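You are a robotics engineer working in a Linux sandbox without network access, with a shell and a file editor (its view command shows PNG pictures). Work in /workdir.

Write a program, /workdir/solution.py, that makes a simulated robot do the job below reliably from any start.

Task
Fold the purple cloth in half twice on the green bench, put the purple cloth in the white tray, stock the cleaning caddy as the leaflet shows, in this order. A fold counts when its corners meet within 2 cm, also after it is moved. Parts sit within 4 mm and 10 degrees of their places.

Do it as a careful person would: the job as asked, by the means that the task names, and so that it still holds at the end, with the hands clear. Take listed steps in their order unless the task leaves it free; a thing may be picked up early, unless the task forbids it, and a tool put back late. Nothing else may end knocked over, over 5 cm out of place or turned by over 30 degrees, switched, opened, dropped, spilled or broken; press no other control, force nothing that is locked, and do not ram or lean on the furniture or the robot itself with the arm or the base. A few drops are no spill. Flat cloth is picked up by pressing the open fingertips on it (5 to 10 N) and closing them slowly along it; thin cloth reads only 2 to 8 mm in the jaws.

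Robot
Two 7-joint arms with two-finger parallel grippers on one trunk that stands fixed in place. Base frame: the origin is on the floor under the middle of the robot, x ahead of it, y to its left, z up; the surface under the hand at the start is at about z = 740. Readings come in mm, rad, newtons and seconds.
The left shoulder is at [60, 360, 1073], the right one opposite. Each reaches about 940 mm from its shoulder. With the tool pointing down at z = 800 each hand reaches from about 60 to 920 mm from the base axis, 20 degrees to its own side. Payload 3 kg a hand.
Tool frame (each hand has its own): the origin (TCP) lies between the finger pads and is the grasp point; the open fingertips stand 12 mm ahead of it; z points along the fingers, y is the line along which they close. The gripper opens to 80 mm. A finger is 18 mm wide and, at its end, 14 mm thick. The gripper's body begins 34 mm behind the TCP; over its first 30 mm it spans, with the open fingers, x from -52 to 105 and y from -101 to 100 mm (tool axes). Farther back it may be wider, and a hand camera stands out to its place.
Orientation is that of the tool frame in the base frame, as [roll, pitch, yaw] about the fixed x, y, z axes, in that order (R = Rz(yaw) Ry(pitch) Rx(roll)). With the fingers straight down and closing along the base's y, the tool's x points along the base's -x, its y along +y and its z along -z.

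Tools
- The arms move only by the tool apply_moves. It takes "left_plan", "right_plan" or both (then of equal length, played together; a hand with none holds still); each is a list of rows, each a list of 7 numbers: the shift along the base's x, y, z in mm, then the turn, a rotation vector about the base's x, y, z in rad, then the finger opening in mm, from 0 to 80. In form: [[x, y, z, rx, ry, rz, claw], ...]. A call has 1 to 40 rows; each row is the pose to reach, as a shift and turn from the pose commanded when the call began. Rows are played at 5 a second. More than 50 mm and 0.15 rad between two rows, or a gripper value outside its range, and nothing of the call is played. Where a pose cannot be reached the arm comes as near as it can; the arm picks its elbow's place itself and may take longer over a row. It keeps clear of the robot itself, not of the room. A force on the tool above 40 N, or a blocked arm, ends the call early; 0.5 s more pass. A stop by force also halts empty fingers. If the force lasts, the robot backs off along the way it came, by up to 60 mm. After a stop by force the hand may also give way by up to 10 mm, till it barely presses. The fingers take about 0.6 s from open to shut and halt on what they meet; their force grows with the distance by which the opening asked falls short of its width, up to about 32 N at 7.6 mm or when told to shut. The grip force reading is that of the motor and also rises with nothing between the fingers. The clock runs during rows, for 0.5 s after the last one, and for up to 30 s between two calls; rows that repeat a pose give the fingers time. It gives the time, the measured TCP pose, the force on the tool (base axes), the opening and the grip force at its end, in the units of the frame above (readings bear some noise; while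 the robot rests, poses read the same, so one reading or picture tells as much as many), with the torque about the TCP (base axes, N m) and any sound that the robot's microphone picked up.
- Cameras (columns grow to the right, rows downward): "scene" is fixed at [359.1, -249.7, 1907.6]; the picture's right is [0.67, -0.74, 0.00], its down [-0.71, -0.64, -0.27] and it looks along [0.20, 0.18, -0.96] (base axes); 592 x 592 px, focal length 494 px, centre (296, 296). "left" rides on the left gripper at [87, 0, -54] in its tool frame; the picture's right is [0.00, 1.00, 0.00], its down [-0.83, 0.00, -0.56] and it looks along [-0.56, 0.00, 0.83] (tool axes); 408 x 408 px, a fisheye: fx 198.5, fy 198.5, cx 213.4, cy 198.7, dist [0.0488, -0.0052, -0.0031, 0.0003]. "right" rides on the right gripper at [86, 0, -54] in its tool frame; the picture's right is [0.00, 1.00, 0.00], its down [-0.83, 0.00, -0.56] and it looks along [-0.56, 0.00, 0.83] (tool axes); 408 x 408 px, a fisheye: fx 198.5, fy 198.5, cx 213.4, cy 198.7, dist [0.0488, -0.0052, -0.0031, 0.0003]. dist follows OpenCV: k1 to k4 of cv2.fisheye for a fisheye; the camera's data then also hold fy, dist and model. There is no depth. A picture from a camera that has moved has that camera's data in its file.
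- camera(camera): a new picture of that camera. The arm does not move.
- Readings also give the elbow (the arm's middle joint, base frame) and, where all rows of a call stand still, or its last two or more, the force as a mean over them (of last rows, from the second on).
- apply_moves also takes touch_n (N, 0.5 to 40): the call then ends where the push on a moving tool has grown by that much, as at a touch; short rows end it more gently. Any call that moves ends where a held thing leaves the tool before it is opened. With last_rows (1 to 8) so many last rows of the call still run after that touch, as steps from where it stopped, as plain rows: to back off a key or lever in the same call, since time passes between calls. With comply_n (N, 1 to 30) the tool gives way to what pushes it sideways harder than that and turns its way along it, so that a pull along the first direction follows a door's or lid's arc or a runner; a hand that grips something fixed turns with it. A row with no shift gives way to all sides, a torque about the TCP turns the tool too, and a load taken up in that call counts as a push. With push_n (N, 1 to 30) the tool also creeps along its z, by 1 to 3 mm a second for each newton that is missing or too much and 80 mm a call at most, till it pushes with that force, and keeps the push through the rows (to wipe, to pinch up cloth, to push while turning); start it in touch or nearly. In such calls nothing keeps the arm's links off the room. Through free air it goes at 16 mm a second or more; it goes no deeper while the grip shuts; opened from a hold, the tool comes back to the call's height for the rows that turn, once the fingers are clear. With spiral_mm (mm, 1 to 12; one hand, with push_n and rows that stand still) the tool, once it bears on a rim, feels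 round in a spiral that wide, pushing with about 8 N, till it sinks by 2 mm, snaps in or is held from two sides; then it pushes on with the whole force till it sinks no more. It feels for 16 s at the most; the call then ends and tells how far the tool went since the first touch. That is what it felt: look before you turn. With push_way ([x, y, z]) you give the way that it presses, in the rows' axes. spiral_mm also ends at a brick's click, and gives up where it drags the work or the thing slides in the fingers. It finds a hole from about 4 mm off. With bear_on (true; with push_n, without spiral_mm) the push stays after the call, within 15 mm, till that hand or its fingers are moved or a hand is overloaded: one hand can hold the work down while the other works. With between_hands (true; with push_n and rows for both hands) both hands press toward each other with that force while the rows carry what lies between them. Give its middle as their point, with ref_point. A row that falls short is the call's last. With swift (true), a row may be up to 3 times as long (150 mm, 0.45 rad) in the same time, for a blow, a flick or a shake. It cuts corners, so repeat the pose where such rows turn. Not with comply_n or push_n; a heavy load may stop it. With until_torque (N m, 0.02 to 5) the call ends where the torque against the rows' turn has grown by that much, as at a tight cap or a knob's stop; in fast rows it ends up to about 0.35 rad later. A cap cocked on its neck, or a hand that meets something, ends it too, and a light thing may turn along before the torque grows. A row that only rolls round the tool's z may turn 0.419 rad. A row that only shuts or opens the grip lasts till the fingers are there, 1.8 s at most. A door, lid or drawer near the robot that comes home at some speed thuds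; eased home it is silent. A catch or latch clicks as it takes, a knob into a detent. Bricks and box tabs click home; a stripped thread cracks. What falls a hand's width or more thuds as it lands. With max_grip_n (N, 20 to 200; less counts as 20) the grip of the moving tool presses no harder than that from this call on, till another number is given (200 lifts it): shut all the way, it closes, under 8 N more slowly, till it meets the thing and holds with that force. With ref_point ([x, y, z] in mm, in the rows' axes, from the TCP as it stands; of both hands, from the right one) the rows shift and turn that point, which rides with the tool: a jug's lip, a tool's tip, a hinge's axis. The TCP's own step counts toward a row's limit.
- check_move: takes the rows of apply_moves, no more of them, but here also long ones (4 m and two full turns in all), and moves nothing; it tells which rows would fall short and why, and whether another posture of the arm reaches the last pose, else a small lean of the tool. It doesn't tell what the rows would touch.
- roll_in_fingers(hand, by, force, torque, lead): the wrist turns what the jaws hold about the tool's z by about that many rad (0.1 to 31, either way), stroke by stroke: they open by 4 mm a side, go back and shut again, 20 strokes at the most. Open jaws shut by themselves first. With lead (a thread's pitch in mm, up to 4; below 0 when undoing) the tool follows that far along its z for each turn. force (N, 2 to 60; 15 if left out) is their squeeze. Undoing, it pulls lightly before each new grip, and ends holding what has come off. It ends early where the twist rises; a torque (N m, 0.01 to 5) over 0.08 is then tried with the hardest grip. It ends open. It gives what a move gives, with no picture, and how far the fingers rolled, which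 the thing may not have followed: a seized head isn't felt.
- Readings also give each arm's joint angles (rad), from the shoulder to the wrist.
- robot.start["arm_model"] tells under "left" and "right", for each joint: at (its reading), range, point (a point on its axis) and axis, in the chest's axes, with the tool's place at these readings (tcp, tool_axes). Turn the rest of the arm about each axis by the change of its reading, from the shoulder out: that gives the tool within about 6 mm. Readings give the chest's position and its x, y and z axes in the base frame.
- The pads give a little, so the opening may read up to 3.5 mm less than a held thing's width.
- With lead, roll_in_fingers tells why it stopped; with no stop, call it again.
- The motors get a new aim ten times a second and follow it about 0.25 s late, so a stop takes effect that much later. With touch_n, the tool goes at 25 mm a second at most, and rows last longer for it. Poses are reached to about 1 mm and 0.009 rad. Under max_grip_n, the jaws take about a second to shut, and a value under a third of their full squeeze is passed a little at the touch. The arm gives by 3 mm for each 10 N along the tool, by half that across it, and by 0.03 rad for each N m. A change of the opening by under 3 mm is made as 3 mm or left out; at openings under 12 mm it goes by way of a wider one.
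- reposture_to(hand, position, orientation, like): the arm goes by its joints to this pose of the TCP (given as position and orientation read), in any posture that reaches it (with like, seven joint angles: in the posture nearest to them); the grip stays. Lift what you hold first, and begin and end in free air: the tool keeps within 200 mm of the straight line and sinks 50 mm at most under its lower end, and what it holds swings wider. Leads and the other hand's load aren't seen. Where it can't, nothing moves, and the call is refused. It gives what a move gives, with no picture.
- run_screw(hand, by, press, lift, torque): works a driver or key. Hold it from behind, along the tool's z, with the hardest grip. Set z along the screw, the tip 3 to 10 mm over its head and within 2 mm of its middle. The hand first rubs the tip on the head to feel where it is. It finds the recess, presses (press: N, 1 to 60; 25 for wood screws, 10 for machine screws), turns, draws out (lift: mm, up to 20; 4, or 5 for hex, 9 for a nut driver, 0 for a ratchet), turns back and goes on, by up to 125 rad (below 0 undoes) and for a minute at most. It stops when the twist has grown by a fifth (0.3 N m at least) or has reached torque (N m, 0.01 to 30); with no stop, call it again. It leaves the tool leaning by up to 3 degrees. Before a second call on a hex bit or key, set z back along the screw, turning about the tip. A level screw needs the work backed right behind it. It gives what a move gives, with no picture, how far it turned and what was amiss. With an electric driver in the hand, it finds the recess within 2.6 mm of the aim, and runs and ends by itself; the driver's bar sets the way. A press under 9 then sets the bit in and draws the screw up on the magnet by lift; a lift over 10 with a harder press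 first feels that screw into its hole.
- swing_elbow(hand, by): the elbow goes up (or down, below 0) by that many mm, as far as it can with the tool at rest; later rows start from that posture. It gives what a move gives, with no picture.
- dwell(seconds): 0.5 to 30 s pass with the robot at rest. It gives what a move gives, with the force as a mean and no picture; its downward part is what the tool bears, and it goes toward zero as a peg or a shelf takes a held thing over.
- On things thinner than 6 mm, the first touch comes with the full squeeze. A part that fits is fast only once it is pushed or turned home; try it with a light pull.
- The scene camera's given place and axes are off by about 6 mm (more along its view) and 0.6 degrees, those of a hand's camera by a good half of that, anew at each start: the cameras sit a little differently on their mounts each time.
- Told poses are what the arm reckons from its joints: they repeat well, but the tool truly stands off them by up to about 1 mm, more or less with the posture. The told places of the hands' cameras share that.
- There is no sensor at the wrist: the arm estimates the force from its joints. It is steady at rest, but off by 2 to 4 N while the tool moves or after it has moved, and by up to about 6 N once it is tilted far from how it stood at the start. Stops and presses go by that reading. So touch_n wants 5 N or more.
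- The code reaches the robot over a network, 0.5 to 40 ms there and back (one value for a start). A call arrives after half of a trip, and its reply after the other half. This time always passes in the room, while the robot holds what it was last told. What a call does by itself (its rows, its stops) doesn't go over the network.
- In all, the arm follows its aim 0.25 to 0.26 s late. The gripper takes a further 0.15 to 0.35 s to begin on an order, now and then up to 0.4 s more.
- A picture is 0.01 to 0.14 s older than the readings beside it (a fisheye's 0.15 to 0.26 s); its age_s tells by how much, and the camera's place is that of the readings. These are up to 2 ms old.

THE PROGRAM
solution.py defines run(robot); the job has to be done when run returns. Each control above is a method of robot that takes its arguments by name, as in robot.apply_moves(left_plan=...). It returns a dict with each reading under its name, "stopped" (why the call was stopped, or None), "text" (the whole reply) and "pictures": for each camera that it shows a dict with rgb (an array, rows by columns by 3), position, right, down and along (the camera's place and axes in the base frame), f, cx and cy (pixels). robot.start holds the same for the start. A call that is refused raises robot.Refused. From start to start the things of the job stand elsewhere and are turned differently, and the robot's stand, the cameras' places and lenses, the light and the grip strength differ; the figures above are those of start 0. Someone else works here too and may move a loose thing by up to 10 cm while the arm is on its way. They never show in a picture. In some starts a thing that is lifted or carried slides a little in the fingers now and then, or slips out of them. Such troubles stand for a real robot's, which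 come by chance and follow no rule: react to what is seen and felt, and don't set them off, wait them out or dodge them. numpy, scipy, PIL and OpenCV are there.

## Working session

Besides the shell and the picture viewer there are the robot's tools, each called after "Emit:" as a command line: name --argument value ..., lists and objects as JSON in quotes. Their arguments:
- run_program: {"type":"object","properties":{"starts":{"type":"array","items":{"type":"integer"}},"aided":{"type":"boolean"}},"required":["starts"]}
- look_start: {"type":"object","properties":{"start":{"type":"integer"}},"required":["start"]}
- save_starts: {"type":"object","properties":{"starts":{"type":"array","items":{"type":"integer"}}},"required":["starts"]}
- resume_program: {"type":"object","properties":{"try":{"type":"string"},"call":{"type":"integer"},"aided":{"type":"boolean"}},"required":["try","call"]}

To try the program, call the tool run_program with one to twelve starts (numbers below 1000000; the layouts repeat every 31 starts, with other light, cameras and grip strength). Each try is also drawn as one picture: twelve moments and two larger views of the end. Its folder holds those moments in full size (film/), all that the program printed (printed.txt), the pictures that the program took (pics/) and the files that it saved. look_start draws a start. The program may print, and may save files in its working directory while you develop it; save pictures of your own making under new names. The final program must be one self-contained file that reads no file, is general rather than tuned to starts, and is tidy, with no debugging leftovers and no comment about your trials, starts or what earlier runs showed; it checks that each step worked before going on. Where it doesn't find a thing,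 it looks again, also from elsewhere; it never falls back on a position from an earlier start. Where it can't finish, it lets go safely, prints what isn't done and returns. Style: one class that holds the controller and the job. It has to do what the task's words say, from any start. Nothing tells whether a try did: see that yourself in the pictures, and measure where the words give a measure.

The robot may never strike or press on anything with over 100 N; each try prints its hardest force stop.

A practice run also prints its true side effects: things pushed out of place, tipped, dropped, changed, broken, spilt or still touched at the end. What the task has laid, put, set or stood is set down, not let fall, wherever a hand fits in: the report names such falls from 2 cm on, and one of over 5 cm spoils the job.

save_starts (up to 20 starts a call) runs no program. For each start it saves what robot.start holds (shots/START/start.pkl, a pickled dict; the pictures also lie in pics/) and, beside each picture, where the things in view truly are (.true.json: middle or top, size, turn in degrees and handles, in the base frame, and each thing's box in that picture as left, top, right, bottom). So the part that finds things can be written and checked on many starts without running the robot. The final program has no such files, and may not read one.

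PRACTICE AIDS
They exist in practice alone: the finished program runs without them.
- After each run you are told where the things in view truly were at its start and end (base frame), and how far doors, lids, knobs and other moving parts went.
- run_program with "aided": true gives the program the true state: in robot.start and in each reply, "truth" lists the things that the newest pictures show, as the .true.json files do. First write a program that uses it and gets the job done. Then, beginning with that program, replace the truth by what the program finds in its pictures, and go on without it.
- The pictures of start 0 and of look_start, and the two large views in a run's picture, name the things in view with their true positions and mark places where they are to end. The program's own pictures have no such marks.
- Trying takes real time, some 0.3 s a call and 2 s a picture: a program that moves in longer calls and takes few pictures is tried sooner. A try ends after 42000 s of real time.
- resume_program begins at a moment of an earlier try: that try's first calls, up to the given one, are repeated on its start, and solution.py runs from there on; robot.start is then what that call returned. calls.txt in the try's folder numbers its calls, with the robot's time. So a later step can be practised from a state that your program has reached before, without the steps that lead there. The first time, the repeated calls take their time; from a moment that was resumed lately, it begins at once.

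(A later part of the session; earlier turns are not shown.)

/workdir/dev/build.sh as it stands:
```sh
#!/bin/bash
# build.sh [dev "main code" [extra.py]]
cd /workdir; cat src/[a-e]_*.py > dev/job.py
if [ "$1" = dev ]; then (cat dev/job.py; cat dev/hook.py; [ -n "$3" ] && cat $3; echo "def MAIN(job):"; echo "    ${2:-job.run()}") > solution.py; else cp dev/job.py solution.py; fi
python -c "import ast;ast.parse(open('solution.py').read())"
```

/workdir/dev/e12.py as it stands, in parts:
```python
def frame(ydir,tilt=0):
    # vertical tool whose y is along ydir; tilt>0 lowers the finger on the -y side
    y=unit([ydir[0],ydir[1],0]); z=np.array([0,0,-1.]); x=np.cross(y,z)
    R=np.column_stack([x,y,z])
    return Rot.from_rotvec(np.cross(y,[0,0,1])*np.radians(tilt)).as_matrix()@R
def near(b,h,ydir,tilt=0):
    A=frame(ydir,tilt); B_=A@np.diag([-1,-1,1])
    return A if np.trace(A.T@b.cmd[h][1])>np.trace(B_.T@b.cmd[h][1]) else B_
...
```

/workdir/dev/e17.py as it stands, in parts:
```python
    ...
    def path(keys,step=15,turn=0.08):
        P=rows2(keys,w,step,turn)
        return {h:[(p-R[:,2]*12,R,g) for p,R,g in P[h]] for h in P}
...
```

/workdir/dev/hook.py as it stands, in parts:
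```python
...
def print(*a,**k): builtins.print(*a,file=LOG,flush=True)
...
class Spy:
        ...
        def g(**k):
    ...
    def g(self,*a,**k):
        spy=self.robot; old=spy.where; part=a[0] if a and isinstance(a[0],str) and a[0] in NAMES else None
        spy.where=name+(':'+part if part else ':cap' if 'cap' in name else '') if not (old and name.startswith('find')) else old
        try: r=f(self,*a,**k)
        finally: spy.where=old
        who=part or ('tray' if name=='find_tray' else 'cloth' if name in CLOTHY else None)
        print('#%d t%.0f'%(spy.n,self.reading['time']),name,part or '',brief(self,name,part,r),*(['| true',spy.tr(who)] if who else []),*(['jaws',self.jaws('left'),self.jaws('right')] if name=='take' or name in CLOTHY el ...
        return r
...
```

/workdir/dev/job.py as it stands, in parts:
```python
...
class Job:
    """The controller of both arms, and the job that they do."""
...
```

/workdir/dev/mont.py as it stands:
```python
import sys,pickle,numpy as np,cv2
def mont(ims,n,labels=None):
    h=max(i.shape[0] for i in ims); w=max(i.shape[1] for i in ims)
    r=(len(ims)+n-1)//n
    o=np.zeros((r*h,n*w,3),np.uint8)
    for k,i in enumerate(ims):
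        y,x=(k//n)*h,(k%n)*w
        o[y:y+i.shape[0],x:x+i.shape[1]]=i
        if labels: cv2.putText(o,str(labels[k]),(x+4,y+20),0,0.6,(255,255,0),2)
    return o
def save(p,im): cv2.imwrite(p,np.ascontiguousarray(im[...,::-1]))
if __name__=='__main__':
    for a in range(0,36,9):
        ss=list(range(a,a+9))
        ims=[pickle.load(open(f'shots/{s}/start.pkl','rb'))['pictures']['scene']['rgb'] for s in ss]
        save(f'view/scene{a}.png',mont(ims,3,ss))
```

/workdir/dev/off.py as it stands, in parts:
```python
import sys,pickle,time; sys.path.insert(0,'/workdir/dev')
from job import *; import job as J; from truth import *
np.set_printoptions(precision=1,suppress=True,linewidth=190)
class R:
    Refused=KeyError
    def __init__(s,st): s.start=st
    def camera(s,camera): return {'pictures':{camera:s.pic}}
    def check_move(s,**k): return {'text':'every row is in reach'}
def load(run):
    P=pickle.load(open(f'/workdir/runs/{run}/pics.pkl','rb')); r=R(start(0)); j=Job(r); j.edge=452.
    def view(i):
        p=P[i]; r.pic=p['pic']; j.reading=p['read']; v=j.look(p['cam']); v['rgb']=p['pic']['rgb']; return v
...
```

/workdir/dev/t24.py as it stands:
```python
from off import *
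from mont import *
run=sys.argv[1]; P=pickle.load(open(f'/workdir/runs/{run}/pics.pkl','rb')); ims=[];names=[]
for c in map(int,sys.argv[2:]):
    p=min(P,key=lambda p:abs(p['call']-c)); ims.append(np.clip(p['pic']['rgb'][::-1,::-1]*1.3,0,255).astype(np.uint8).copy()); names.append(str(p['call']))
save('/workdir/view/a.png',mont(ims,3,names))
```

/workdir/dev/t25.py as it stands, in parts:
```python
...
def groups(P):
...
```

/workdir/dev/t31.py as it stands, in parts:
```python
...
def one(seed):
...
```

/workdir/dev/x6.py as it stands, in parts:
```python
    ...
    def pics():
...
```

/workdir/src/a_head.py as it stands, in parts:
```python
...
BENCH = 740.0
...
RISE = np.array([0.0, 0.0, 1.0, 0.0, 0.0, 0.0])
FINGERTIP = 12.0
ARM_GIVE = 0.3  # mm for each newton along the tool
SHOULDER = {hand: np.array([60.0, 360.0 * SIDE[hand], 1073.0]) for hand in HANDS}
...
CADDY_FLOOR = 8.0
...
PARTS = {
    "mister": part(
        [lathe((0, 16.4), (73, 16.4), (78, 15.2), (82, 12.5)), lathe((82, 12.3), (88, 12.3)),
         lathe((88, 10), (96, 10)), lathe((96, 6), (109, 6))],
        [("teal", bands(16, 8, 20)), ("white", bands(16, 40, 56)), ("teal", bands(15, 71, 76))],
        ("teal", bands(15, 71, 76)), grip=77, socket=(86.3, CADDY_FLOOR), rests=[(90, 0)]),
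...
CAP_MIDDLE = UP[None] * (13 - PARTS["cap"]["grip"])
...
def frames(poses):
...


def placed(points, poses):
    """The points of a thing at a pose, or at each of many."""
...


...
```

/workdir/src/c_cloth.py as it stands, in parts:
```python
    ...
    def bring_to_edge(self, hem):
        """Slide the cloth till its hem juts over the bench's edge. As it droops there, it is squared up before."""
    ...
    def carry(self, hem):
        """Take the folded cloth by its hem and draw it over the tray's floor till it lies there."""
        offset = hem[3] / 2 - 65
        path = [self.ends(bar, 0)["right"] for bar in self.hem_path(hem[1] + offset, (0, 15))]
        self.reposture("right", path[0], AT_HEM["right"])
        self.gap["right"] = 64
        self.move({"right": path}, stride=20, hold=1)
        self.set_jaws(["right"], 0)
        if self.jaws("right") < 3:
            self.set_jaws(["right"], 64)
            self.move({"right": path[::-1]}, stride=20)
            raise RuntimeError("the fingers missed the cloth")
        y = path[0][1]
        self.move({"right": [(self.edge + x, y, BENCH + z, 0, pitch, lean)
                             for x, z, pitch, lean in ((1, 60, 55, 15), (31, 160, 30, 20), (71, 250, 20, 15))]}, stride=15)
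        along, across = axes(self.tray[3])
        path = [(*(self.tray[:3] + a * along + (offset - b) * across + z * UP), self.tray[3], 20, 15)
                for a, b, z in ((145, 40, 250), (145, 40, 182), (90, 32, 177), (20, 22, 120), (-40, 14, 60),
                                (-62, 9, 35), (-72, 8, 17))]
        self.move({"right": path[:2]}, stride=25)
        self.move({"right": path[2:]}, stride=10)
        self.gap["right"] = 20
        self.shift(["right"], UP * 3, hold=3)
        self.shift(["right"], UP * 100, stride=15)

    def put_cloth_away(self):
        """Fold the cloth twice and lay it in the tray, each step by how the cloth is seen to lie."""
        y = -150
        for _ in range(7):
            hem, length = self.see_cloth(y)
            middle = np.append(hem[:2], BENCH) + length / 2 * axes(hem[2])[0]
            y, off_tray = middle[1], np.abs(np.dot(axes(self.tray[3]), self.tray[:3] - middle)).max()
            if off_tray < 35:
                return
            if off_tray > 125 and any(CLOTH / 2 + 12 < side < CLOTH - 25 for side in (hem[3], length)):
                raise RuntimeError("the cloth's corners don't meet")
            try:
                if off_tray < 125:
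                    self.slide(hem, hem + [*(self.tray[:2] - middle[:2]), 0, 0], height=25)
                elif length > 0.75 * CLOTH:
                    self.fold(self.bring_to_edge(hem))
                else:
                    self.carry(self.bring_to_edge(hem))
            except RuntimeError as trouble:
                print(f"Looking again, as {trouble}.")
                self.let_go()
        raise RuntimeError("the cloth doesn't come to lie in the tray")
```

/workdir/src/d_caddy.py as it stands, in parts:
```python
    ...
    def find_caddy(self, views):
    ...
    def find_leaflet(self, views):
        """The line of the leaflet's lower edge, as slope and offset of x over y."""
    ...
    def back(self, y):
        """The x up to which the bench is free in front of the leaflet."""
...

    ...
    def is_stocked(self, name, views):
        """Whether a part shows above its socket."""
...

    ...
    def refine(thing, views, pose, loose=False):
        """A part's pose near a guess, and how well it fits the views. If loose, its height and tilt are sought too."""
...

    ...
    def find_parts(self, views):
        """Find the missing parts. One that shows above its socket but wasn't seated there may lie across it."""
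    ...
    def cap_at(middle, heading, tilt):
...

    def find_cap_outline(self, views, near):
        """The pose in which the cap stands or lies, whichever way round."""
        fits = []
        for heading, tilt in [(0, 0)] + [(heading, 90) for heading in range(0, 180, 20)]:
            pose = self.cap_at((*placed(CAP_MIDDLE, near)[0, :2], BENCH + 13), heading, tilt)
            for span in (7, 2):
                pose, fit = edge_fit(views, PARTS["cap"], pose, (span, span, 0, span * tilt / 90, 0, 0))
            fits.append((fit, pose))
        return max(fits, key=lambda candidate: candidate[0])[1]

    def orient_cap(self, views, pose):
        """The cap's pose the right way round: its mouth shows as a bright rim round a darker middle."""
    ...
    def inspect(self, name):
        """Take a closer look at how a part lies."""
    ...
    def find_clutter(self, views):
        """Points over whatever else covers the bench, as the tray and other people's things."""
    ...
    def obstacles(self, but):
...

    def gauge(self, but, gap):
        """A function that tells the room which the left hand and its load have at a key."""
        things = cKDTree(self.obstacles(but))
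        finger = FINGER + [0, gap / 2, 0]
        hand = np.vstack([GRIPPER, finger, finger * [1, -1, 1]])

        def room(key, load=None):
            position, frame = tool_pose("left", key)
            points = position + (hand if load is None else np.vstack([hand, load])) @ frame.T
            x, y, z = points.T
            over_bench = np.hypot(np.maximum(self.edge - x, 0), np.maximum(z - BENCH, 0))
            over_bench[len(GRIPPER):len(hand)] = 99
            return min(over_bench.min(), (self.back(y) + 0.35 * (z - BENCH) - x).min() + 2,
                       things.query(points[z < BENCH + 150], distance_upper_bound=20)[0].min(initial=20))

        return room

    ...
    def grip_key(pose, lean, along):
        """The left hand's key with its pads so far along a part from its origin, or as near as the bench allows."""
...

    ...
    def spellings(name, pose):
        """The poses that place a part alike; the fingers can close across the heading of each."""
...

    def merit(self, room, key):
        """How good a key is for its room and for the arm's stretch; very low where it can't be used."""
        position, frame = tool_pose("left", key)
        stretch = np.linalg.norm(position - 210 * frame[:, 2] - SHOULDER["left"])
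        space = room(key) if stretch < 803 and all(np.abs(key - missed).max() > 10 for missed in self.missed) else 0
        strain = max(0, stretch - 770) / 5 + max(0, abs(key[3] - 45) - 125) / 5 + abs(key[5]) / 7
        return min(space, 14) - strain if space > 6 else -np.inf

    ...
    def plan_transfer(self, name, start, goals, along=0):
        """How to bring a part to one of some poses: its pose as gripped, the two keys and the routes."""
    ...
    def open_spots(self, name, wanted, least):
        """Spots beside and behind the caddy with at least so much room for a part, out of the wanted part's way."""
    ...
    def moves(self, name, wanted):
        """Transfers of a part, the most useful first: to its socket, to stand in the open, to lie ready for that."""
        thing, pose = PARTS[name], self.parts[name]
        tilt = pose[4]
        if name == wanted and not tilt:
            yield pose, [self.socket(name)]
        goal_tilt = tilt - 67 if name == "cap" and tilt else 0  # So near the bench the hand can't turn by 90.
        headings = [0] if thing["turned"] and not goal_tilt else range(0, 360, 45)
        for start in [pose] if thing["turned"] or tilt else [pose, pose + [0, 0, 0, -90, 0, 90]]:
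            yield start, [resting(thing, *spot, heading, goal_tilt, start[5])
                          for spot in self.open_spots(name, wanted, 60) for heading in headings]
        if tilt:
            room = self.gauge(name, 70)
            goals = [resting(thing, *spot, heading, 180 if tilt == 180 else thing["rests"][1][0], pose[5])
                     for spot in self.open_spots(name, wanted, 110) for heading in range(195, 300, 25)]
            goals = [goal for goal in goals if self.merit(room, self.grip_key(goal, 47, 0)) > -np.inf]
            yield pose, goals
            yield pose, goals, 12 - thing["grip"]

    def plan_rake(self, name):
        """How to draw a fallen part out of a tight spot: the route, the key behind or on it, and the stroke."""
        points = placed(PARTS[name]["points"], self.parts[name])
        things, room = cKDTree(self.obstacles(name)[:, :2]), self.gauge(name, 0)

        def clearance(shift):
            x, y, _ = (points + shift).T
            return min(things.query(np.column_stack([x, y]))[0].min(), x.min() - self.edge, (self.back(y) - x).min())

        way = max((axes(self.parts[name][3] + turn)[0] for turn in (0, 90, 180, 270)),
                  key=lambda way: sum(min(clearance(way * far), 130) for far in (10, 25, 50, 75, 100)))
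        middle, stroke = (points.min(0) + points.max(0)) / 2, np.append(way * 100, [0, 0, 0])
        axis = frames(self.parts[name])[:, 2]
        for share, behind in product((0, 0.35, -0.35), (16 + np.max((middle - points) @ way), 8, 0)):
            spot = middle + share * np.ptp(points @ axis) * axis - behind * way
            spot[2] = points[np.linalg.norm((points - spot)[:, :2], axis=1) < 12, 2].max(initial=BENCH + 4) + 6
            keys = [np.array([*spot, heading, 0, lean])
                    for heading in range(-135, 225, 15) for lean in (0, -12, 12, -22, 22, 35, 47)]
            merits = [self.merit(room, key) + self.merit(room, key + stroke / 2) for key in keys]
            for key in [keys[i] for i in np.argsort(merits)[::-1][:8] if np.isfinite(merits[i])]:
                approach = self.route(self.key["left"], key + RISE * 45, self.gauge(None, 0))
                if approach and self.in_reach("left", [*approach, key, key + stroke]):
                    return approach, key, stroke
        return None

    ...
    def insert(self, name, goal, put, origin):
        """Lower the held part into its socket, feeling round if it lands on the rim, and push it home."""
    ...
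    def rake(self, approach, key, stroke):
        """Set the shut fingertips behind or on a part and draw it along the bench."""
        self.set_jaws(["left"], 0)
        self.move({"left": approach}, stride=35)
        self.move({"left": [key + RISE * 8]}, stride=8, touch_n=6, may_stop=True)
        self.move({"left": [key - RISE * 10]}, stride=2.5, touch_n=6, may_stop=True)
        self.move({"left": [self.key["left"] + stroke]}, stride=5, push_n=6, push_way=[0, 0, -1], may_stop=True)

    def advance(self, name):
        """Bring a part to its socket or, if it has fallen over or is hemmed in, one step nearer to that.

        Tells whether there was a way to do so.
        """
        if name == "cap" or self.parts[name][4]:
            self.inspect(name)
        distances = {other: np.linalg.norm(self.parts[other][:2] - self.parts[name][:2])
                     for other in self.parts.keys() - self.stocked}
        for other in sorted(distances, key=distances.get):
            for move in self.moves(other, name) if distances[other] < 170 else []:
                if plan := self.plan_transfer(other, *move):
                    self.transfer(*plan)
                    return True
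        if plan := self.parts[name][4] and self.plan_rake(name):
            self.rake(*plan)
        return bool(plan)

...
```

```bash
cd /workdir; python - <<'E'
p='src/d_caddy.py'; s=open(p).read()
def rep(a,b,n=1):
    global s
    assert s.count(a)==n,(a,s.count(a)); s=s.replace(a,b)
rep('''            return min(over_bench.min(), (self.back(y) + 0.35 * (z - BENCH) - x).min() + 2,
''','''            forearm = things.query(position - WRIST * frame[:, 2])[0] - 175 if abs(key[5]) > 30 else 20
            return min(over_bench.min(), forearm, (self.back(y) + 0.35 * (z - BENCH) - x).min() + 2,
''')
rep('position - 210 * frame[:, 2]','position - WRIST * frame[:, 2]')
rep('''        fits = []
        for heading, tilt in [(0, 0)] + [(heading, 90) for heading in range(0, 180, 20)]:
            pose = self.cap_at((*placed(CAP_MIDDLE, near)[0, :2], BENCH + 13), heading, tilt)
''','''        on_caddy = np.all(np.abs((near - self.caddy)[:3] @ frames(self.caddy))[:2] < (34, 114))
        fits = []
        for heading, tilt in [(0, 0)] + [(heading, 90) for heading in range(0, 180, 20)]:
            pose = self.cap_at((*near[:2], BENCH + 13 + CADDY_FLOOR * on_caddy), heading, tilt)
''')
rep('2].max(initial=BENCH + 4) + 6','2].max(initial=BENCH) + 10')
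rep('''[key - RISE * 10]}, stride=2.5''','''[key - RISE * 14]}, stride=2.5''')
rep('''        if name == "cap" or self.parts[name][4]:
            self.inspect(name)
''','''        low = name == "cap" or self.parts[name][4]
        if low:
            self.inspect(name)
''')
rep('if plan := self.parts[name][4] and self.plan_rake(name):','if plan := low and self.plan_rake(name):')
open(p,'w').write(s)
p='src/a_head.py'; s=open(p).read()
rep('FINGERTIP = 12.0\n','FINGERTIP, WRIST = 12.0, 210.0  # ahead of the TCP and behind it\n')
open(p,'w').write(s)
E
bash dev/build.sh; cd dev; cat t31.py | head -50; cat > t46.py <<'E'
from off import *
from t25 import groups
j,P,view=load('075_start17'); g=groups(P)[-2]; views=[view(i) for i in g[:5]]
j.edge=447.; j.caddy=j.find_caddy(views[:2]); j.stocked={n for n in PARTS if j.is_stocked(n,views[:2])}; j.leaflet=j.find_leaflet(views); j.find_parts(views); j.clutter=j.find_clutter(views)
V=[view(i) for i,p in enumerate(P) if p['where']=='inspect:cap'][-3:]
pose,f=j.refine(PARTS['cap'],V,j.parts['cap']); pose=j.orient_cap(V,j.find_cap_outline(V,pose)); print(f,pose,placed(CAP_MIDDLE,pose)); j.parts['cap']=pose
j.key['left']=np.array([700,j.caddy[1],890,90,0,0.]); print([j.plan_transfer('cap',*m) is not None for m in j.moves('cap','cap')]); r=j.plan_rake('cap'); print(r and r[1:])
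E
python t46.py
```

```text
from off import *
from multiprocessing import Pool
NAMES={'mister':'teal mister','cap':'white mister cap','blower':'red dust blower','brush':'yellow lens brush','swab tube':'blue swab tube','squeegee':'orange squeegee'}
def setup(s):
    T=truth(s); j=Job(R(start(s))); j.edge=447.
    if 'green bench' not in T: return None
    yb=T['green bench']['top'][1]
    j.caddy=np.array([547,yb+5,740,0,0,0.]); j.leaflet=(0,900.)
    j.clutter=np.vstack([block((520,790),(yb+222,yb+330),(750,780),10),block((480,880),(-420,-250),(750,780),10)])
    for n in PARTS:
        t=T.get(NAMES[n])
        if not t: return None
        j.parts[n]=resting(PARTS[n],*t['centre'][:2],0 if PARTS[n]['turned'] else t['yaw']+180)
    return j
def one(seed):
    rng=np.random.default_rng(seed); j=setup(seed%31)
    if j is None: return None
    names=list(PARTS); k=rng.integers(6); name=names[k]; j.stocked=set(names[:k]); ev=[]
    for n in j.stocked: j.parts[n]=j.socket(n)
    def free(n,p):
        q=placed(PARTS[n]['points'],p); return cKDTree(j.obstacles(n)).query(q)[0].min()>4 and q[:,0].max()<898
    while True:
        rest=PARTS[name]['rests'][1 if rng.random()<.8 else -1]
        p=resting(PARTS[name],rng.uniform(560,880),j.caddy[1]+rng.uniform(-250,200),rng.uniform(0,360),*rest)
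        if free(name,p): break
    j.parts[name]=p; j.inspect=lambda n:None
    def transfer(n,width,pose,take,goal,put,*a):
        g=goal.copy()
        if g[4]<0: g=g*[1,1,1,1,-1,1]+[0,0,0,180,0,0]
        if n=='cap' and g[4] and g[4]!=180: g=resting(PARTS[n],*g[:2],g[3],0 if g[4]<45 else 90)
        if g[5]==90 and not g[4]: g=g+[0,0,0,90,0,-90]
        j.parts[n]=g; s=np.allclose(g[:3],j.socket(n)[:3]); ev.append('S' if s else 'n' if n!=name else 'L' if g[4] else 'U')
        if s: j.stocked.add(n)
    def rake(app,key,stroke):
        ev.append('R' if key[2]<752 else 'r')
        for f in (.85,.6,.4,.2,.1) if key[2]<752 else (.2,.1):
            if free(name,j.parts[name]+f*stroke): j.parts[name]=j.parts[name]+f*stroke; break
    j.transfer=transfer; j.rake=rake; t=time.time()
    for n in names[k:]:
        name=n
        for i in range(16):
            j.key['left']=np.array([680,j.caddy[1]-140,975,90,0,0.])
            if not j.advance(n): ev.append('F'); break
            if n in j.stocked: break
        if n not in j.stocked: return seed,names[k],(p-[547,j.caddy[1],0,0,0,0]).round()[[0,1,3,4]],''.join(ev)+' FAIL',n,(j.parts[n]-[547,j.caddy[1],0,0,0,0]).round()[[0,1,3,4]]
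        if 'n' not in ev: break
    return seed,names[k],(p-[547,j.caddy[1],0,0,0,0]).round()[[0,1,3,4]],''.join(ev),round(time.time()-t)
if __name__=='__main__':
    import collections
    seeds=range(int(sys.argv[1]),int(sys.argv[2])) if len(sys.argv)==3 else map(int,sys.argv[2:])
0.3993787 [574.5 360.4 761.   73.4  90.    0. ] [[570.5 347.  761. ]]
[False, False, False]
(array([562.9, 349.3, 784. ,  60. ,   0. ,   0. ]), array([ 95.8, -28.6,   0. ,   0. ,   0. ,   0. ]))
```

```bash
cd /workdir/dev; time OMP_NUM_THREADS=1 timeout 575 python t31.py 0 160 2>&1 | tail -12 | cut -c1-400
```

```text
155 [('LU', 110), ('U', 18), ('nLU', 6), ('nU', 3), ('nnnnRRnRRRRRRRRR FAIL', 1), ('nrU', 1), ('rnRLU', 1), ('rRU', 1), ('nRLU', 1), ('rRrRrRrRrRrRrRrR FAIL', 1), ('nnLU', 1), ('nRRLU', 1), ('rRLU', 1), ('LLU', 1), ('nnRnLU', 1), ('RnRLU', 1), ('nRnRLU', 1), ('rLU', 1), ('nnnnLU', 1), ('nnnRRnRRRRRRRRRR FAIL', 1), ('nRnRRLU', 1), ('RLU', 1)]
34 mister [305.  55. 274.  90.] nnnnRRnRRRRRRRRR FAIL mister [220.  49. 274.  90.]
59 swab tube [ 15. 188.  37.  90.] rRrRrRrRrRrRrRrR FAIL swab tube [ 15. 188.  37.  90.]
148 mister [249.  52. 139.  90.] nnnRRnRRRRRRRRRR FAIL mister [129.  43. 139.  90.]
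real	2m16.948s
user	4m28.291s
sys	0m0.431s
```

```bash
cd /workdir/dev; cat > t47.py <<'E'
import t31
from off import *
last={}
_a=Job.advance
def adv(self,n): last['j']=self; return _a(self,n)
Job.advance=adv
for seed in map(int,sys.argv[1:]):
    r=t31.one(seed); j=last['j']; n=r[1]; print(r)
    print({k:(p[:2]-j.caddy[:2]).round().tolist() for k,p in j.parts.items()})
    print('spots110',[(s-j.caddy[:2]).tolist() for s in j.open_spots(n,n,110)],'spots60',[(s-j.caddy[:2]).tolist() for s in j.open_spots(n,n,60)],[len(m[1]) for m in j.moves(n,n)])
    room=j.gauge(n,50)
    for pose in j.spellings(n,j.parts[n]): print([(l,round(room(k)),round(j.merit(room,k),0)) for l in (0,22,-22,35,47) for k in [j.grip_key(pose,l,0)]],j.grip_key(pose,0,0))
E
python t47.py 34 148 | sed 's/np.float64//g'
```

```text
(34, 'mister', array([305.,  55., 274.,  90.]), 'nnnnRRnRRRRRRRRR FAIL', 'mister', array([220.,  49., 274.,  90.]))
{'mister': [220.0, 49.0], 'cap': [200.0, -210.0], 'blower': [125.0, -315.0], 'brush': [50.0, -205.0], 'swab tube': [125.0, -175.0], 'squeegee': [50.0, -420.0]}
spots110 [[200.0, 20.0]] spots60 [[-25.0, -255.0], [-25.0, -205.0], [125.0, 125.0], [200.0, 20.0]] [4, 0, 0]
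[(0, 20, (14.0)), (22, 20, (11.0)), (-22, 18, (11.0)), (35, -2, -inf), (47, -35, -inf)] [766.8 387.2 744.4   3.9   0.    0. ]
[(0, 20, (11.0)), (22, 20, (8.0)), (-22, 18, (8.0)), (35, -19, -inf), (47, -54, -inf)] [766.8 387.2 744.4 183.9   0.    0. ]
(148, 'mister', array([249.,  52., 139.,  90.]), 'nnnRRnRRRRRRRRRR FAIL', 'mister', array([129.,  43., 139.,  90.]))
{'mister': [129.0, 43.0], 'cap': [50.0, -270.0], 'blower': [125.0, -205.0], 'brush': [50.0, -420.0], 'swab tube': [125.0, -315.0], 'squeegee': [219.0, -129.0]}
spots110 [[200.0, 50.0]] spots60 [[-25.0, -210.0], [-25.0, -205.0], [50.0, -345.0], [125.0, 125.0], [200.0, 50.0]] [5, 0, 0]
[(0, 20, (4.0)), (22, 20, (1.0)), (-22, 18, (1.0)), (35, -17, -inf), (47, -44, -inf)] [ 676.5  331.2  744.4 -130.9    0.     0. ]
[(0, 20, (14.0)), (22, 20, (11.0)), (-22, 12, (9.0)), (35, -19, -inf), (47, -53, -inf)] [676.5 331.2 744.4  49.1   0.    0. ]
```

```bash
cd /workdir; python - <<'E'
p='src/d_caddy.py'; s=open(p).read()
def rep(a,b,n=1):
    global s
    assert s.count(a)==n,(a,s.count(a)); s=s.replace(a,b)
rep('''        things = cKDTree(self.obstacles(but))
        finger =''','''        obstacles = self.obstacles(but)
        things, tall = cKDTree(obstacles), cKDTree(obstacles[obstacles[:, 2] > BENCH + 60])
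        finger =''')
rep('forearm = things.query(position','forearm = tall.query(position')
open(p,'w').write(s)
E
bash dev/build.sh; cd dev; python -c "
from scipy.spatial import cKDTree; import numpy as np
print(cKDTree(np.zeros((0,3))).query([1,2,3.]))"; OMP_NUM_THREADS=1 timeout 575 python t31.py 0 300 2>&1 | tail -12 | cut -c1-300
```

```text
(inf, 0)
290 [('LU', 185), ('U', 46), ('nLU', 15), ('RLU', 8), ('nU', 6), ('nRLU', 4), ('nnLU', 2), ('rRLU', 2), ('LLU', 2), ('nnU', 2), ('nnnnRRnRRRRRRRRR FAIL', 1), ('nrU', 1), ('rnRLU', 1), ('rRU', 1), ('rRrRrRrRrRrRrRrR FAIL', 1), ('nRU', 1), ('nnRLU', 1), ('RnRLU', 1), ('nRnRLU', 1), ('rRRnRLU', 1), ('n
34 mister [305.  55. 274.  90.] nnnnRRnRRRRRRRRR FAIL mister [220.  49. 274.  90.]
59 swab tube [ 15. 188.  37.  90.] rRrRrRrRrRrRrRrR FAIL swab tube [ 15. 188.  37.  90.]
```

```bash
cd /workdir; sed -i 's/for heading in range(195, 300, 25)\]/for heading in range(195, 475, 25)]/' src/d_caddy.py; bash dev/build.sh; cd dev; time OMP_NUM_THREADS=1 timeout 575 python t31.py 0 200 2>&1 | tail -12 | cut -c1-300
```

```text
193 [('LU', 129), ('U', 30), ('nLU', 9), ('nRLU', 3), ('nU', 3), ('RLU', 3), ('nnnnRLU', 1), ('nrU', 1), ('rnRLU', 1), ('rRU', 1), ('rRrRrRrRrRrRrRrR FAIL', 1), ('nnLU', 1), ('nRU', 1), ('rRLU', 1), ('LLU', 1), ('nnRLU', 1), ('RnRLU', 1), ('nRnRLU', 1), ('rRRnRLU', 1), ('nnRU', 1), ('nnnnLU', 1), ('
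59 swab tube [ 15. 188.  37.  90.] rRrRrRrRrRrRrRrR FAIL swab tube [ 15. 188.  37.  90.]
real	2m56.111s
user	5m42.094s
sys	0m0.557s
```

```bash
cd /workdir; ls runs | grep -E "^0(4[5-9]|[5-7])" | wc -l; grep -E "MOVED.*(tray|cloth|caddy)" runs/0[4-7]*/log.txt | sed -E 's/ +/ /g; s/runs.//; s/.log.txt//' | cut -c1-150 | head -14; grep -hE "^Looking again.*(cloth|tray)" runs/0[5-7]*/log.txt | sort | uniq -c; grep -nE " (see_cloth|bring_to_edge|carry|fold) " runs/075_start5/log.txt | cut -c1-60
```

```text
102
041_start20: MOVED #106 bring_to_edge purple cloth [444. 55. 594.] -> [444. 41. 11.] None
043_start15: MOVED #64 see_cloth purple cloth [ 619. -111. 783.] -> [ 633. -102. 742.] None
043_start15: MOVED #92 see_cloth purple cloth [ 628. -107. 781.] -> [ 642. -101. 743.] None
043_start15: MOVED #113 see_cloth purple cloth [ 628. -102. 780.] -> [641. -92. 742.] None
043_start15: MOVED #141 see_cloth purple cloth [630. -95. 781.] -> [634. -93. 745.] None
043_start23: MOVED #64 see_cloth purple cloth [ 618. -117. 783.] -> [ 628. -115. 744.] None
043_start23: MOVED #85 see_cloth purple cloth [ 625. -120. 781.] -> [ 632. -120. 743.] None
043_start23: MOVED #106 see_cloth purple cloth [ 623. -119. 782.] -> [ 635. -114. 744.] None
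043_start23: MOVED #129 see_cloth purple cloth [ 627. -120. 781.] -> [ 636. -109. 743.] None
043_start23: MOVED #157 see_cloth purple cloth [ 627. -119. 781.] -> [ 637. -117. 744.] None
043_start23: MOVED #178 see_cloth purple cloth [ 617. -119. 783.] -> [ 632. -103. 742.] None
043_start26: MOVED #64 see_cloth purple cloth [ 619. -115. 783.] -> [ 645. -139. 743.] None
043_start26: MOVED #92 see_cloth purple cloth [ 620. -126. 783.] -> [ 628. -126. 743.] None
043_start26: MOVED #113 see_cloth purple cloth [ 618. -125. 782.] -> [ 626. -115. 743.] None
4:#4 t6 see_cloth  [[505.5 -66.4  13.  351.3] 349.33] | true
9:#18 t27 bring_to_edge  [428.5 -27.    0.  352.9] | true ('
17:#35 t67 fold  [611.7 -38.1 -88.7 352.4] | true ('[[432 -3
19:#40 t79 see_cloth  [[ 434.1 -126.3    1.6  174.6] 356.82]
24:#54 t98 bring_to_edge  [ 428.5 -124.     0.   177.3] | tr
31:#71 t136 fold  [ 473.6 -117.6   -1.4  179.3] | true ('[[4
33:#76 t147 see_cloth  [[ 466.1 -119.3   -1.4  178. ] 177.74
36:#83 t158 bring_to_edge  [ 428.  -121.5    0.   183.6] | t
38:#91 t184 carry  None | true ('[[530 -362 751] [530 -361 7
40:#96 t191 see_cloth  [[ 557.4 -450.8   20.4  177.8] 179.7]
45:#122 t229 plan_transfer mister take [812.2 375.6 805.   9
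50:#151 t273 plan_transfer mister take [651.9 405.1 805.  -2
58:#192 t343 plan_transfer cap take [680.5 202.9 755.    0. 
71:#229 t399 plan_transfer squeegee take [625.9 261.9 774.  
80:#267 t450 plan_transfer cap take [684.9 326.3 742.   82.5
87:#305 t500 plan_transfer cap take [755.4 164.1 747.2 -74.4
93:#339 t556 plan_transfer cap take [749.4 137.5 755.   90. 
104:#390 t628 plan_transfer blower take [748.  443.4 825.  -
113:#423 t678 plan_transfer blower take [737.6 408.5 743.9  
119:#456 t730 plan_transfer blower take [751.2 168.2 762.3 -
124:#485 t771 plan_transfer blower take [746.5 124.  825.  1
132:#526 t829 plan_transfer brush take [702.7 420.2 748.6 14
139:#559 t871 plan_transfer brush take [754.7 464.3 742.  -3
145:#592 t921 plan_transfer brush take [757.8 158.  748.6 -7
150:#619 t964 plan_transfer brush take [665.2 206.1 800.3   
155:#646 t1002 plan_transfer brush take [612.3 254.8 800.3  
162:#676 t1048 plan_transfer swab tube take [767.5 309.4 794
167:#705 t1087 plan_transfer swab tube take [605.3 265.7 794
174:#736 t1132 plan_transfer squeegee take [597.1 112.5 774.
179:#764 t1166 plan_transfer squeegee take [576.1 165.2 774.
```

```bash
cd /workdir; python - <<'E'
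import glob,re,numpy as np,sys
sys.path.insert(0,'dev'); import pickle
R=[]
for d in sorted(glob.glob('runs/07[0135]*')+glob.glob('runs/06[89]*')):
    T=pickle.load(open(d+'/pics.pkl','rb'))[-1]['truth']; c=T['purple cloth']; t=T['tray']
    if 'centre' not in c: continue
    a=np.radians(t['yaw']+90); e=np.subtract(c['centre'][:2],t['top'][:2]); k=np.mean(c['own_corners'],0)[:2]-t['top'][:2]
    M=np.array([[np.cos(a),np.sin(a)],[-np.sin(a),np.cos(a)]]); R.append([*(M@e),*(M@k)])
R=np.array(R); print(len(R),R.mean(0).round(),R.min(0).round(),R.max(0).round()); print(t,T['white tray'])
E
cat > dev/x9.py <<'E'
_carry=Job.carry
def carry2(self,hem):
    self.tray=self.tray+[OFF[0],OFF[1],0,0,0,0]; _carry(self,hem)
Job.carry=carry2
E
bash dev/build.sh dev "global OFF; OFF=(15,55); job.put_cloth_away()" dev/x9.py
```

```text
38 [ -12.   -1. -101.   79.] [ -16.   -9. -106.   74.] [ -7.  12. -95.  93.]
{'name': 'tray', 'top': [680.0, -341.0, 744.0], 'size': [244.0, 244.0], 'yaw': -99.0} {'name': 'white tray', 'centre': [680.0, -341.0, 755.0], 'size': [250.0, 250.0, 30.0], 'yaw': -99.0, 'tilt': 0, 'foot_top_z': [740.0, 770.0]}
```

Emit:
resume_program --try "075_start5" --call 76 --aided true

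```text
start 5: the program ran to its end; ended at 195 s after 24 calls; force stops 0; side effects: none; picture: runs/076_start5/film.png
truly, at the start (base frame, mm): purple cloth middle [679.0, -25.0, 741.0], its own corners [[464.0, 107.0, 741.0], [544.0, -238.0, 741.0], [891.0, -153.0, 741.0], [812.0, 184.0, 741.0]], 100% lying open; green bench top [797.0, 333.0, 740.0], turned -90.0 degrees; tray top [649.0, -409.0, 744.0], turned -73.0 degrees; teal mister middle [812.0, 376.0, 794.0], turned 116.0 degrees; red dust blower middle [747.0, 444.0, 799.0], turned -160.0 degrees; yellow lens brush middle [652.0, 364.0, 792.0], turned -79.0 degrees; blue swab tube middle [767.0, 308.0, 781.0], turned -1.0 degrees; orange squeegee middle [626.0, 262.0, 771.0], turned -59.0 degrees; white mister cap middle [680.0, 203.0, 753.0], turned 125.0 degrees; white tray middle [649.0, -409.0, 755.0], turned -73.0 degrees; brass thumb nut middle [547.0, 708.0, 753.0], turned -90.0 degrees; brass thumb nut middle [547.0, 628.0, 753.0], turned -90.0 degrees; brass thumb nut middle [599.0, 668.0, 753.0], turned -90.0 degrees; brass thumb nut middle [599.0, 588.0, 753.0], turned -90.0 degrees; clamp rest middle [652.0, 648.0, 746.0], turned -90.0 degrees; red frame middle [637.0, 883.0, 756.0], turned 180.0 degrees
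truly, at the end (base frame, mm): purple cloth middle [654.0, -366.0, 750.0], its own corners [[554.0, -311.0, 769.0], [555.0, -311.0, 758.0], [550.0, -315.0, 756.0], [552.0, -311.0, 764.0]], 25% lying open; green bench top [797.0, 333.0, 740.0], turned -90.0 degrees; tray top [649.0, -409.0, 744.0], turned -73.0 degrees; teal mister middle [812.0, 376.0, 794.0], turned 116.0 degrees; red dust blower middle [747.0, 444.0, 799.0], turned -160.0 degrees; yellow lens brush middle [652.0, 364.0, 792.0], turned -79.0 degrees; blue swab tube middle [767.0, 308.0, 781.0], turned -1.0 degrees; orange squeegee middle [626.0, 262.0, 771.0], turned -59.0 degrees; white mister cap middle [680.0, 203.0, 753.0], turned 125.0 degrees; cleaning caddy middle [547.0, 338.0, 757.0], turned -90.0 degrees; brass thumb nut middle [599.0, 588.0, 753.0], turned -90.0 degrees; brass thumb nut middle [547.0, 628.0, 753.0], turned -90.0 degrees; white tray middle [649.0, -409.0, 755.0], turned -73.0 degrees; brass thumb nut middle [599.0, 668.0, 753.0], turned -90.0 degrees
```

```bash
cd /workdir; bash dev/build.sh; grep -vE "find_edge|mount_error|repost|find_tray" runs/076_start5/log.txt | sed -E 's/ +/ /g' | cut -c1-230 | tail -22
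```

```text
#4 t150 see_cloth [[ 466.3 -120.1 -1.5 178.2] 177.5] | true ('[[468 -28 748] [471 -28 741] [468 -36 743] [468 -31 744]]', 760.0, 0.25, 'GAP 9') jaws 80.0 80.0
#11 t161 slide None | true ('[[427 -32 745] [432 -32 736] [428 -40 739] [427 -34 742]]', 760.0, 0.26, 'GAP 10') jaws 80.0 80.0
#11 t161 bring_to_edge [ 428. -122.5 0. 183.8] | true ('[[427 -32 745] [432 -32 736] [428 -40 739] [427 -34 742]]', 760.0, 0.26, 'GAP 10') jaws 80.0 80.0
#19 t187 carry None | true ('[[554 -311 769] [555 -311 758] [550 -315 756] [552 -311 764]]', 769.0, 0.25, 'GAP 14') jaws 80.0 20.2
#24 t195 see_cloth [[ 575.4 -402.2 16.2 151.4] 179.79] | true ('[[554 -311 769] [555 -311 758] [550 -315 756] [552 -311 764]]', 769.0, 0.25, 'GAP 14') jaws 80.0 80.0
END t195 real 113 {'mister': ([812, 376, 794], 116.0, 0), 'cap': ([680, 203, 753], 125.0, 0), 'blower': ([747, 444, 799], -160.0, 0), 'brush': ([652, 364, 792], -79.0, 0), 'swab tube': ([767, 308, 781], -1.0, 0), 'squeegee': ([626
```

```bash
cd /workdir/dev; python t24.py 076_start5 4 24; grep -E "find_tray" ../runs/076_start5/log.txt | sed -E 's/ +/ /g'; grep -hE " see_cloth" ../runs/075_start*/log.txt | grep GAP | sed -E 's/ +/ /g; s/\| true.*//' | awk 'NR%2==0'
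```

```text
#4 t150 find_tray [ 648. -410.4 740. 16.9 0. 0. ] | true ([649.0, -409.0, 744.0], -73.0)
#24 t195 find_tray [ 648.9 -408.7 740. 17.2 0. 0. ] | true ([649.0, -409.0, 744.0], -73.0)
#96 t185 see_cloth [[ 570.8 -536.7 -3.8 170.9] 179.12] 
#96 t187 see_cloth [[ 487.9 -419.3 1.2 181.8] 180.25] 
#96 t187 see_cloth [[ 574.3 -434.5 9.2 177.2] 179.56] 
#96 t189 see_cloth [[ 615.3 -404.9 -4. 177.2] 180.85] 
#96 t191 see_cloth [[ 557.4 -450.8 20.4 177.8] 179.7] 
#96 t190 see_cloth [[ 588.2 -331. -5.9 168.5] 178.3] 
```

View /workdir/view/a.png

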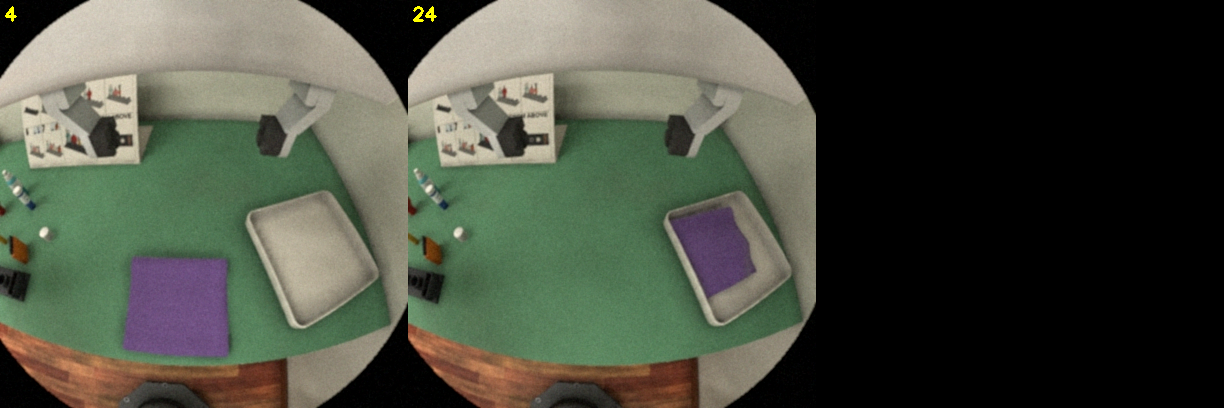

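```bash
cd /workdir; python - <<'E'
p='src/c_cloth.py'; s=open(p).read()
def rep(a,b,n=1):
    global s
    assert s.count(a)==n,(a,s.count(a)); s=s.replace(a,b)
rep('''((145, 40, 250), (145, 40, 182), (90, 32, 177), (20, 22, 120), (-40, 14, 60),
                                (-62, 9, 35), (-72, 8, 17))]''','''((150, 40, 250), (150, 40, 182), (98, 32, 177), (29, 22, 120), (-31, 14, 60),
                                (-53, 9, 35), (-63, 8, 17))]''')
rep('if off_tray < 35:','if off_tray < 25:')
rep('''                    self.carry(self.bring_to_edge(hem))
''','''                    self.carry(self.bring_to_edge(hem))
                    y = self.tray[1]
''')
open(p,'w').write(s)
E
bash dev/build.sh dev "global OFF; OFF=(5,55); job.put_cloth_away()" dev/x9.py
```

```text
(no output)
```

Emit:
resume_program --try "075_start5" --call 76 --aided true

```text
start 5: the program ran to its end; ended at 210 s after 34 calls; force stops 0; side effects: none; picture: runs/077_start5/film.png
truly, at the start (base frame, mm): purple cloth middle [679.0, -25.0, 741.0], its own corners [[464.0, 107.0, 741.0], [544.0, -238.0, 741.0], [891.0, -153.0, 741.0], [812.0, 184.0, 741.0]], 100% lying open; green bench top [797.0, 333.0, 740.0], turned -90.0 degrees; tray top [649.0, -409.0, 744.0], turned -73.0 degrees; teal mister middle [812.0, 376.0, 794.0], turned 116.0 degrees; red dust blower middle [747.0, 444.0, 799.0], turned -160.0 degrees; yellow lens brush middle [652.0, 364.0, 792.0], turned -79.0 degrees; blue swab tube middle [767.0, 308.0, 781.0], turned -1.0 degrees; orange squeegee middle [626.0, 262.0, 771.0], turned -59.0 degrees; white mister cap middle [680.0, 203.0, 753.0], turned 125.0 degrees; white tray middle [649.0, -409.0, 755.0], turned -73.0 degrees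; brass thumb nut middle [547.0, 708.0, 753.0], turned -90.0 degrees; brass thumb nut middle [547.0, 628.0, 753.0], turned -90.0 degrees; brass thumb nut middle [599.0, 668.0, 753.0], turned -90.0 degrees; brass thumb nut middle [599.0, 588.0, 753.0], turned -90.0 degrees; clamp rest middle [652.0, 648.0, 746.0], turned -90.0 degrees; red frame middle [637.0, 883.0, 756.0], turned 180.0 degrees
truly, at the end (base frame, mm): purple cloth middle [642.0, -403.0, 749.0], its own corners [[541.0, -338.0, 750.0], [542.0, -338.0, 745.0], [539.0, -345.0, 747.0], [540.0, -339.0, 748.0]], 25% lying open; green bench top [797.0, 333.0, 740.0], turned -90.0 degrees; tray top [649.0, -409.0, 744.0], turned -73.0 degrees; teal mister middle [812.0, 376.0, 794.0], turned 116.0 degrees; red dust blower middle [747.0, 444.0, 799.0], turned -160.0 degrees; yellow lens brush middle [652.0, 364.0, 792.0], turned -79.0 degrees; blue swab tube middle [767.0, 308.0, 781.0], turned -1.0 degrees; orange squeegee middle [626.0, 262.0, 771.0], turned -59.0 degrees; white mister cap middle [680.0, 203.0, 753.0], turned 125.0 degrees; cleaning caddy middle [547.0, 338.0, 757.0], turned -90.0 degrees; white tray middle [649.0, -409.0, 755.0], turned -73.0 degrees; brass thumb nut middle [599.0, 588.0, 753.0], turned -90.0 degrees; brass thumb nut middle [547.0, 628.0, 753.0], turned -90.0 degrees; brass thumb nut middle [599.0, 668.0, 753.0], turned -90.0 degrees
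```

```bash
cd /workdir; bash dev/build.sh; grep -vE "find_edge|mount_error|repost|^END" runs/077_start5/log.txt | sed -E 's/ +/ /g' | cut -c1-200 | tail -n +6 | head -20
```

```text
#24 t195 find_tray [ 648. -409.6 740. 16.9 0. 0. ] | true ([649.0, -409.0, 744.0], -73.0)
#24 t195 see_cloth [[ 572.1 -389. 15. 159.8] 180.92] | true ('[[556 -309 778] [556 -310 766] [551 -313 764] [553 -310 773]]', 778.0, 0.24, 'GAP 15') jaws 80.0 80.0
#29 t204 slide None | true ('[[541 -338 750] [542 -338 745] [539 -345 747] [540 -339 748]]', 764.0, 0.25, 'GAP 8') jaws 80.0 80.0
#34 t210 find_tray [ 648.2 -409.4 740. 17. 0. 0. ] | true ([649.0, -409.0, 744.0], -73.0)
#34 t210 see_cloth [[ 558.9 -424.6 13. 173.2] 180.95] | true ('[[541 -338 750] [542 -338 745] [539 -345 747] [540 -339 748]]', 764.0, 0.25, 'GAP 8') jaws 80.0 80.0
```

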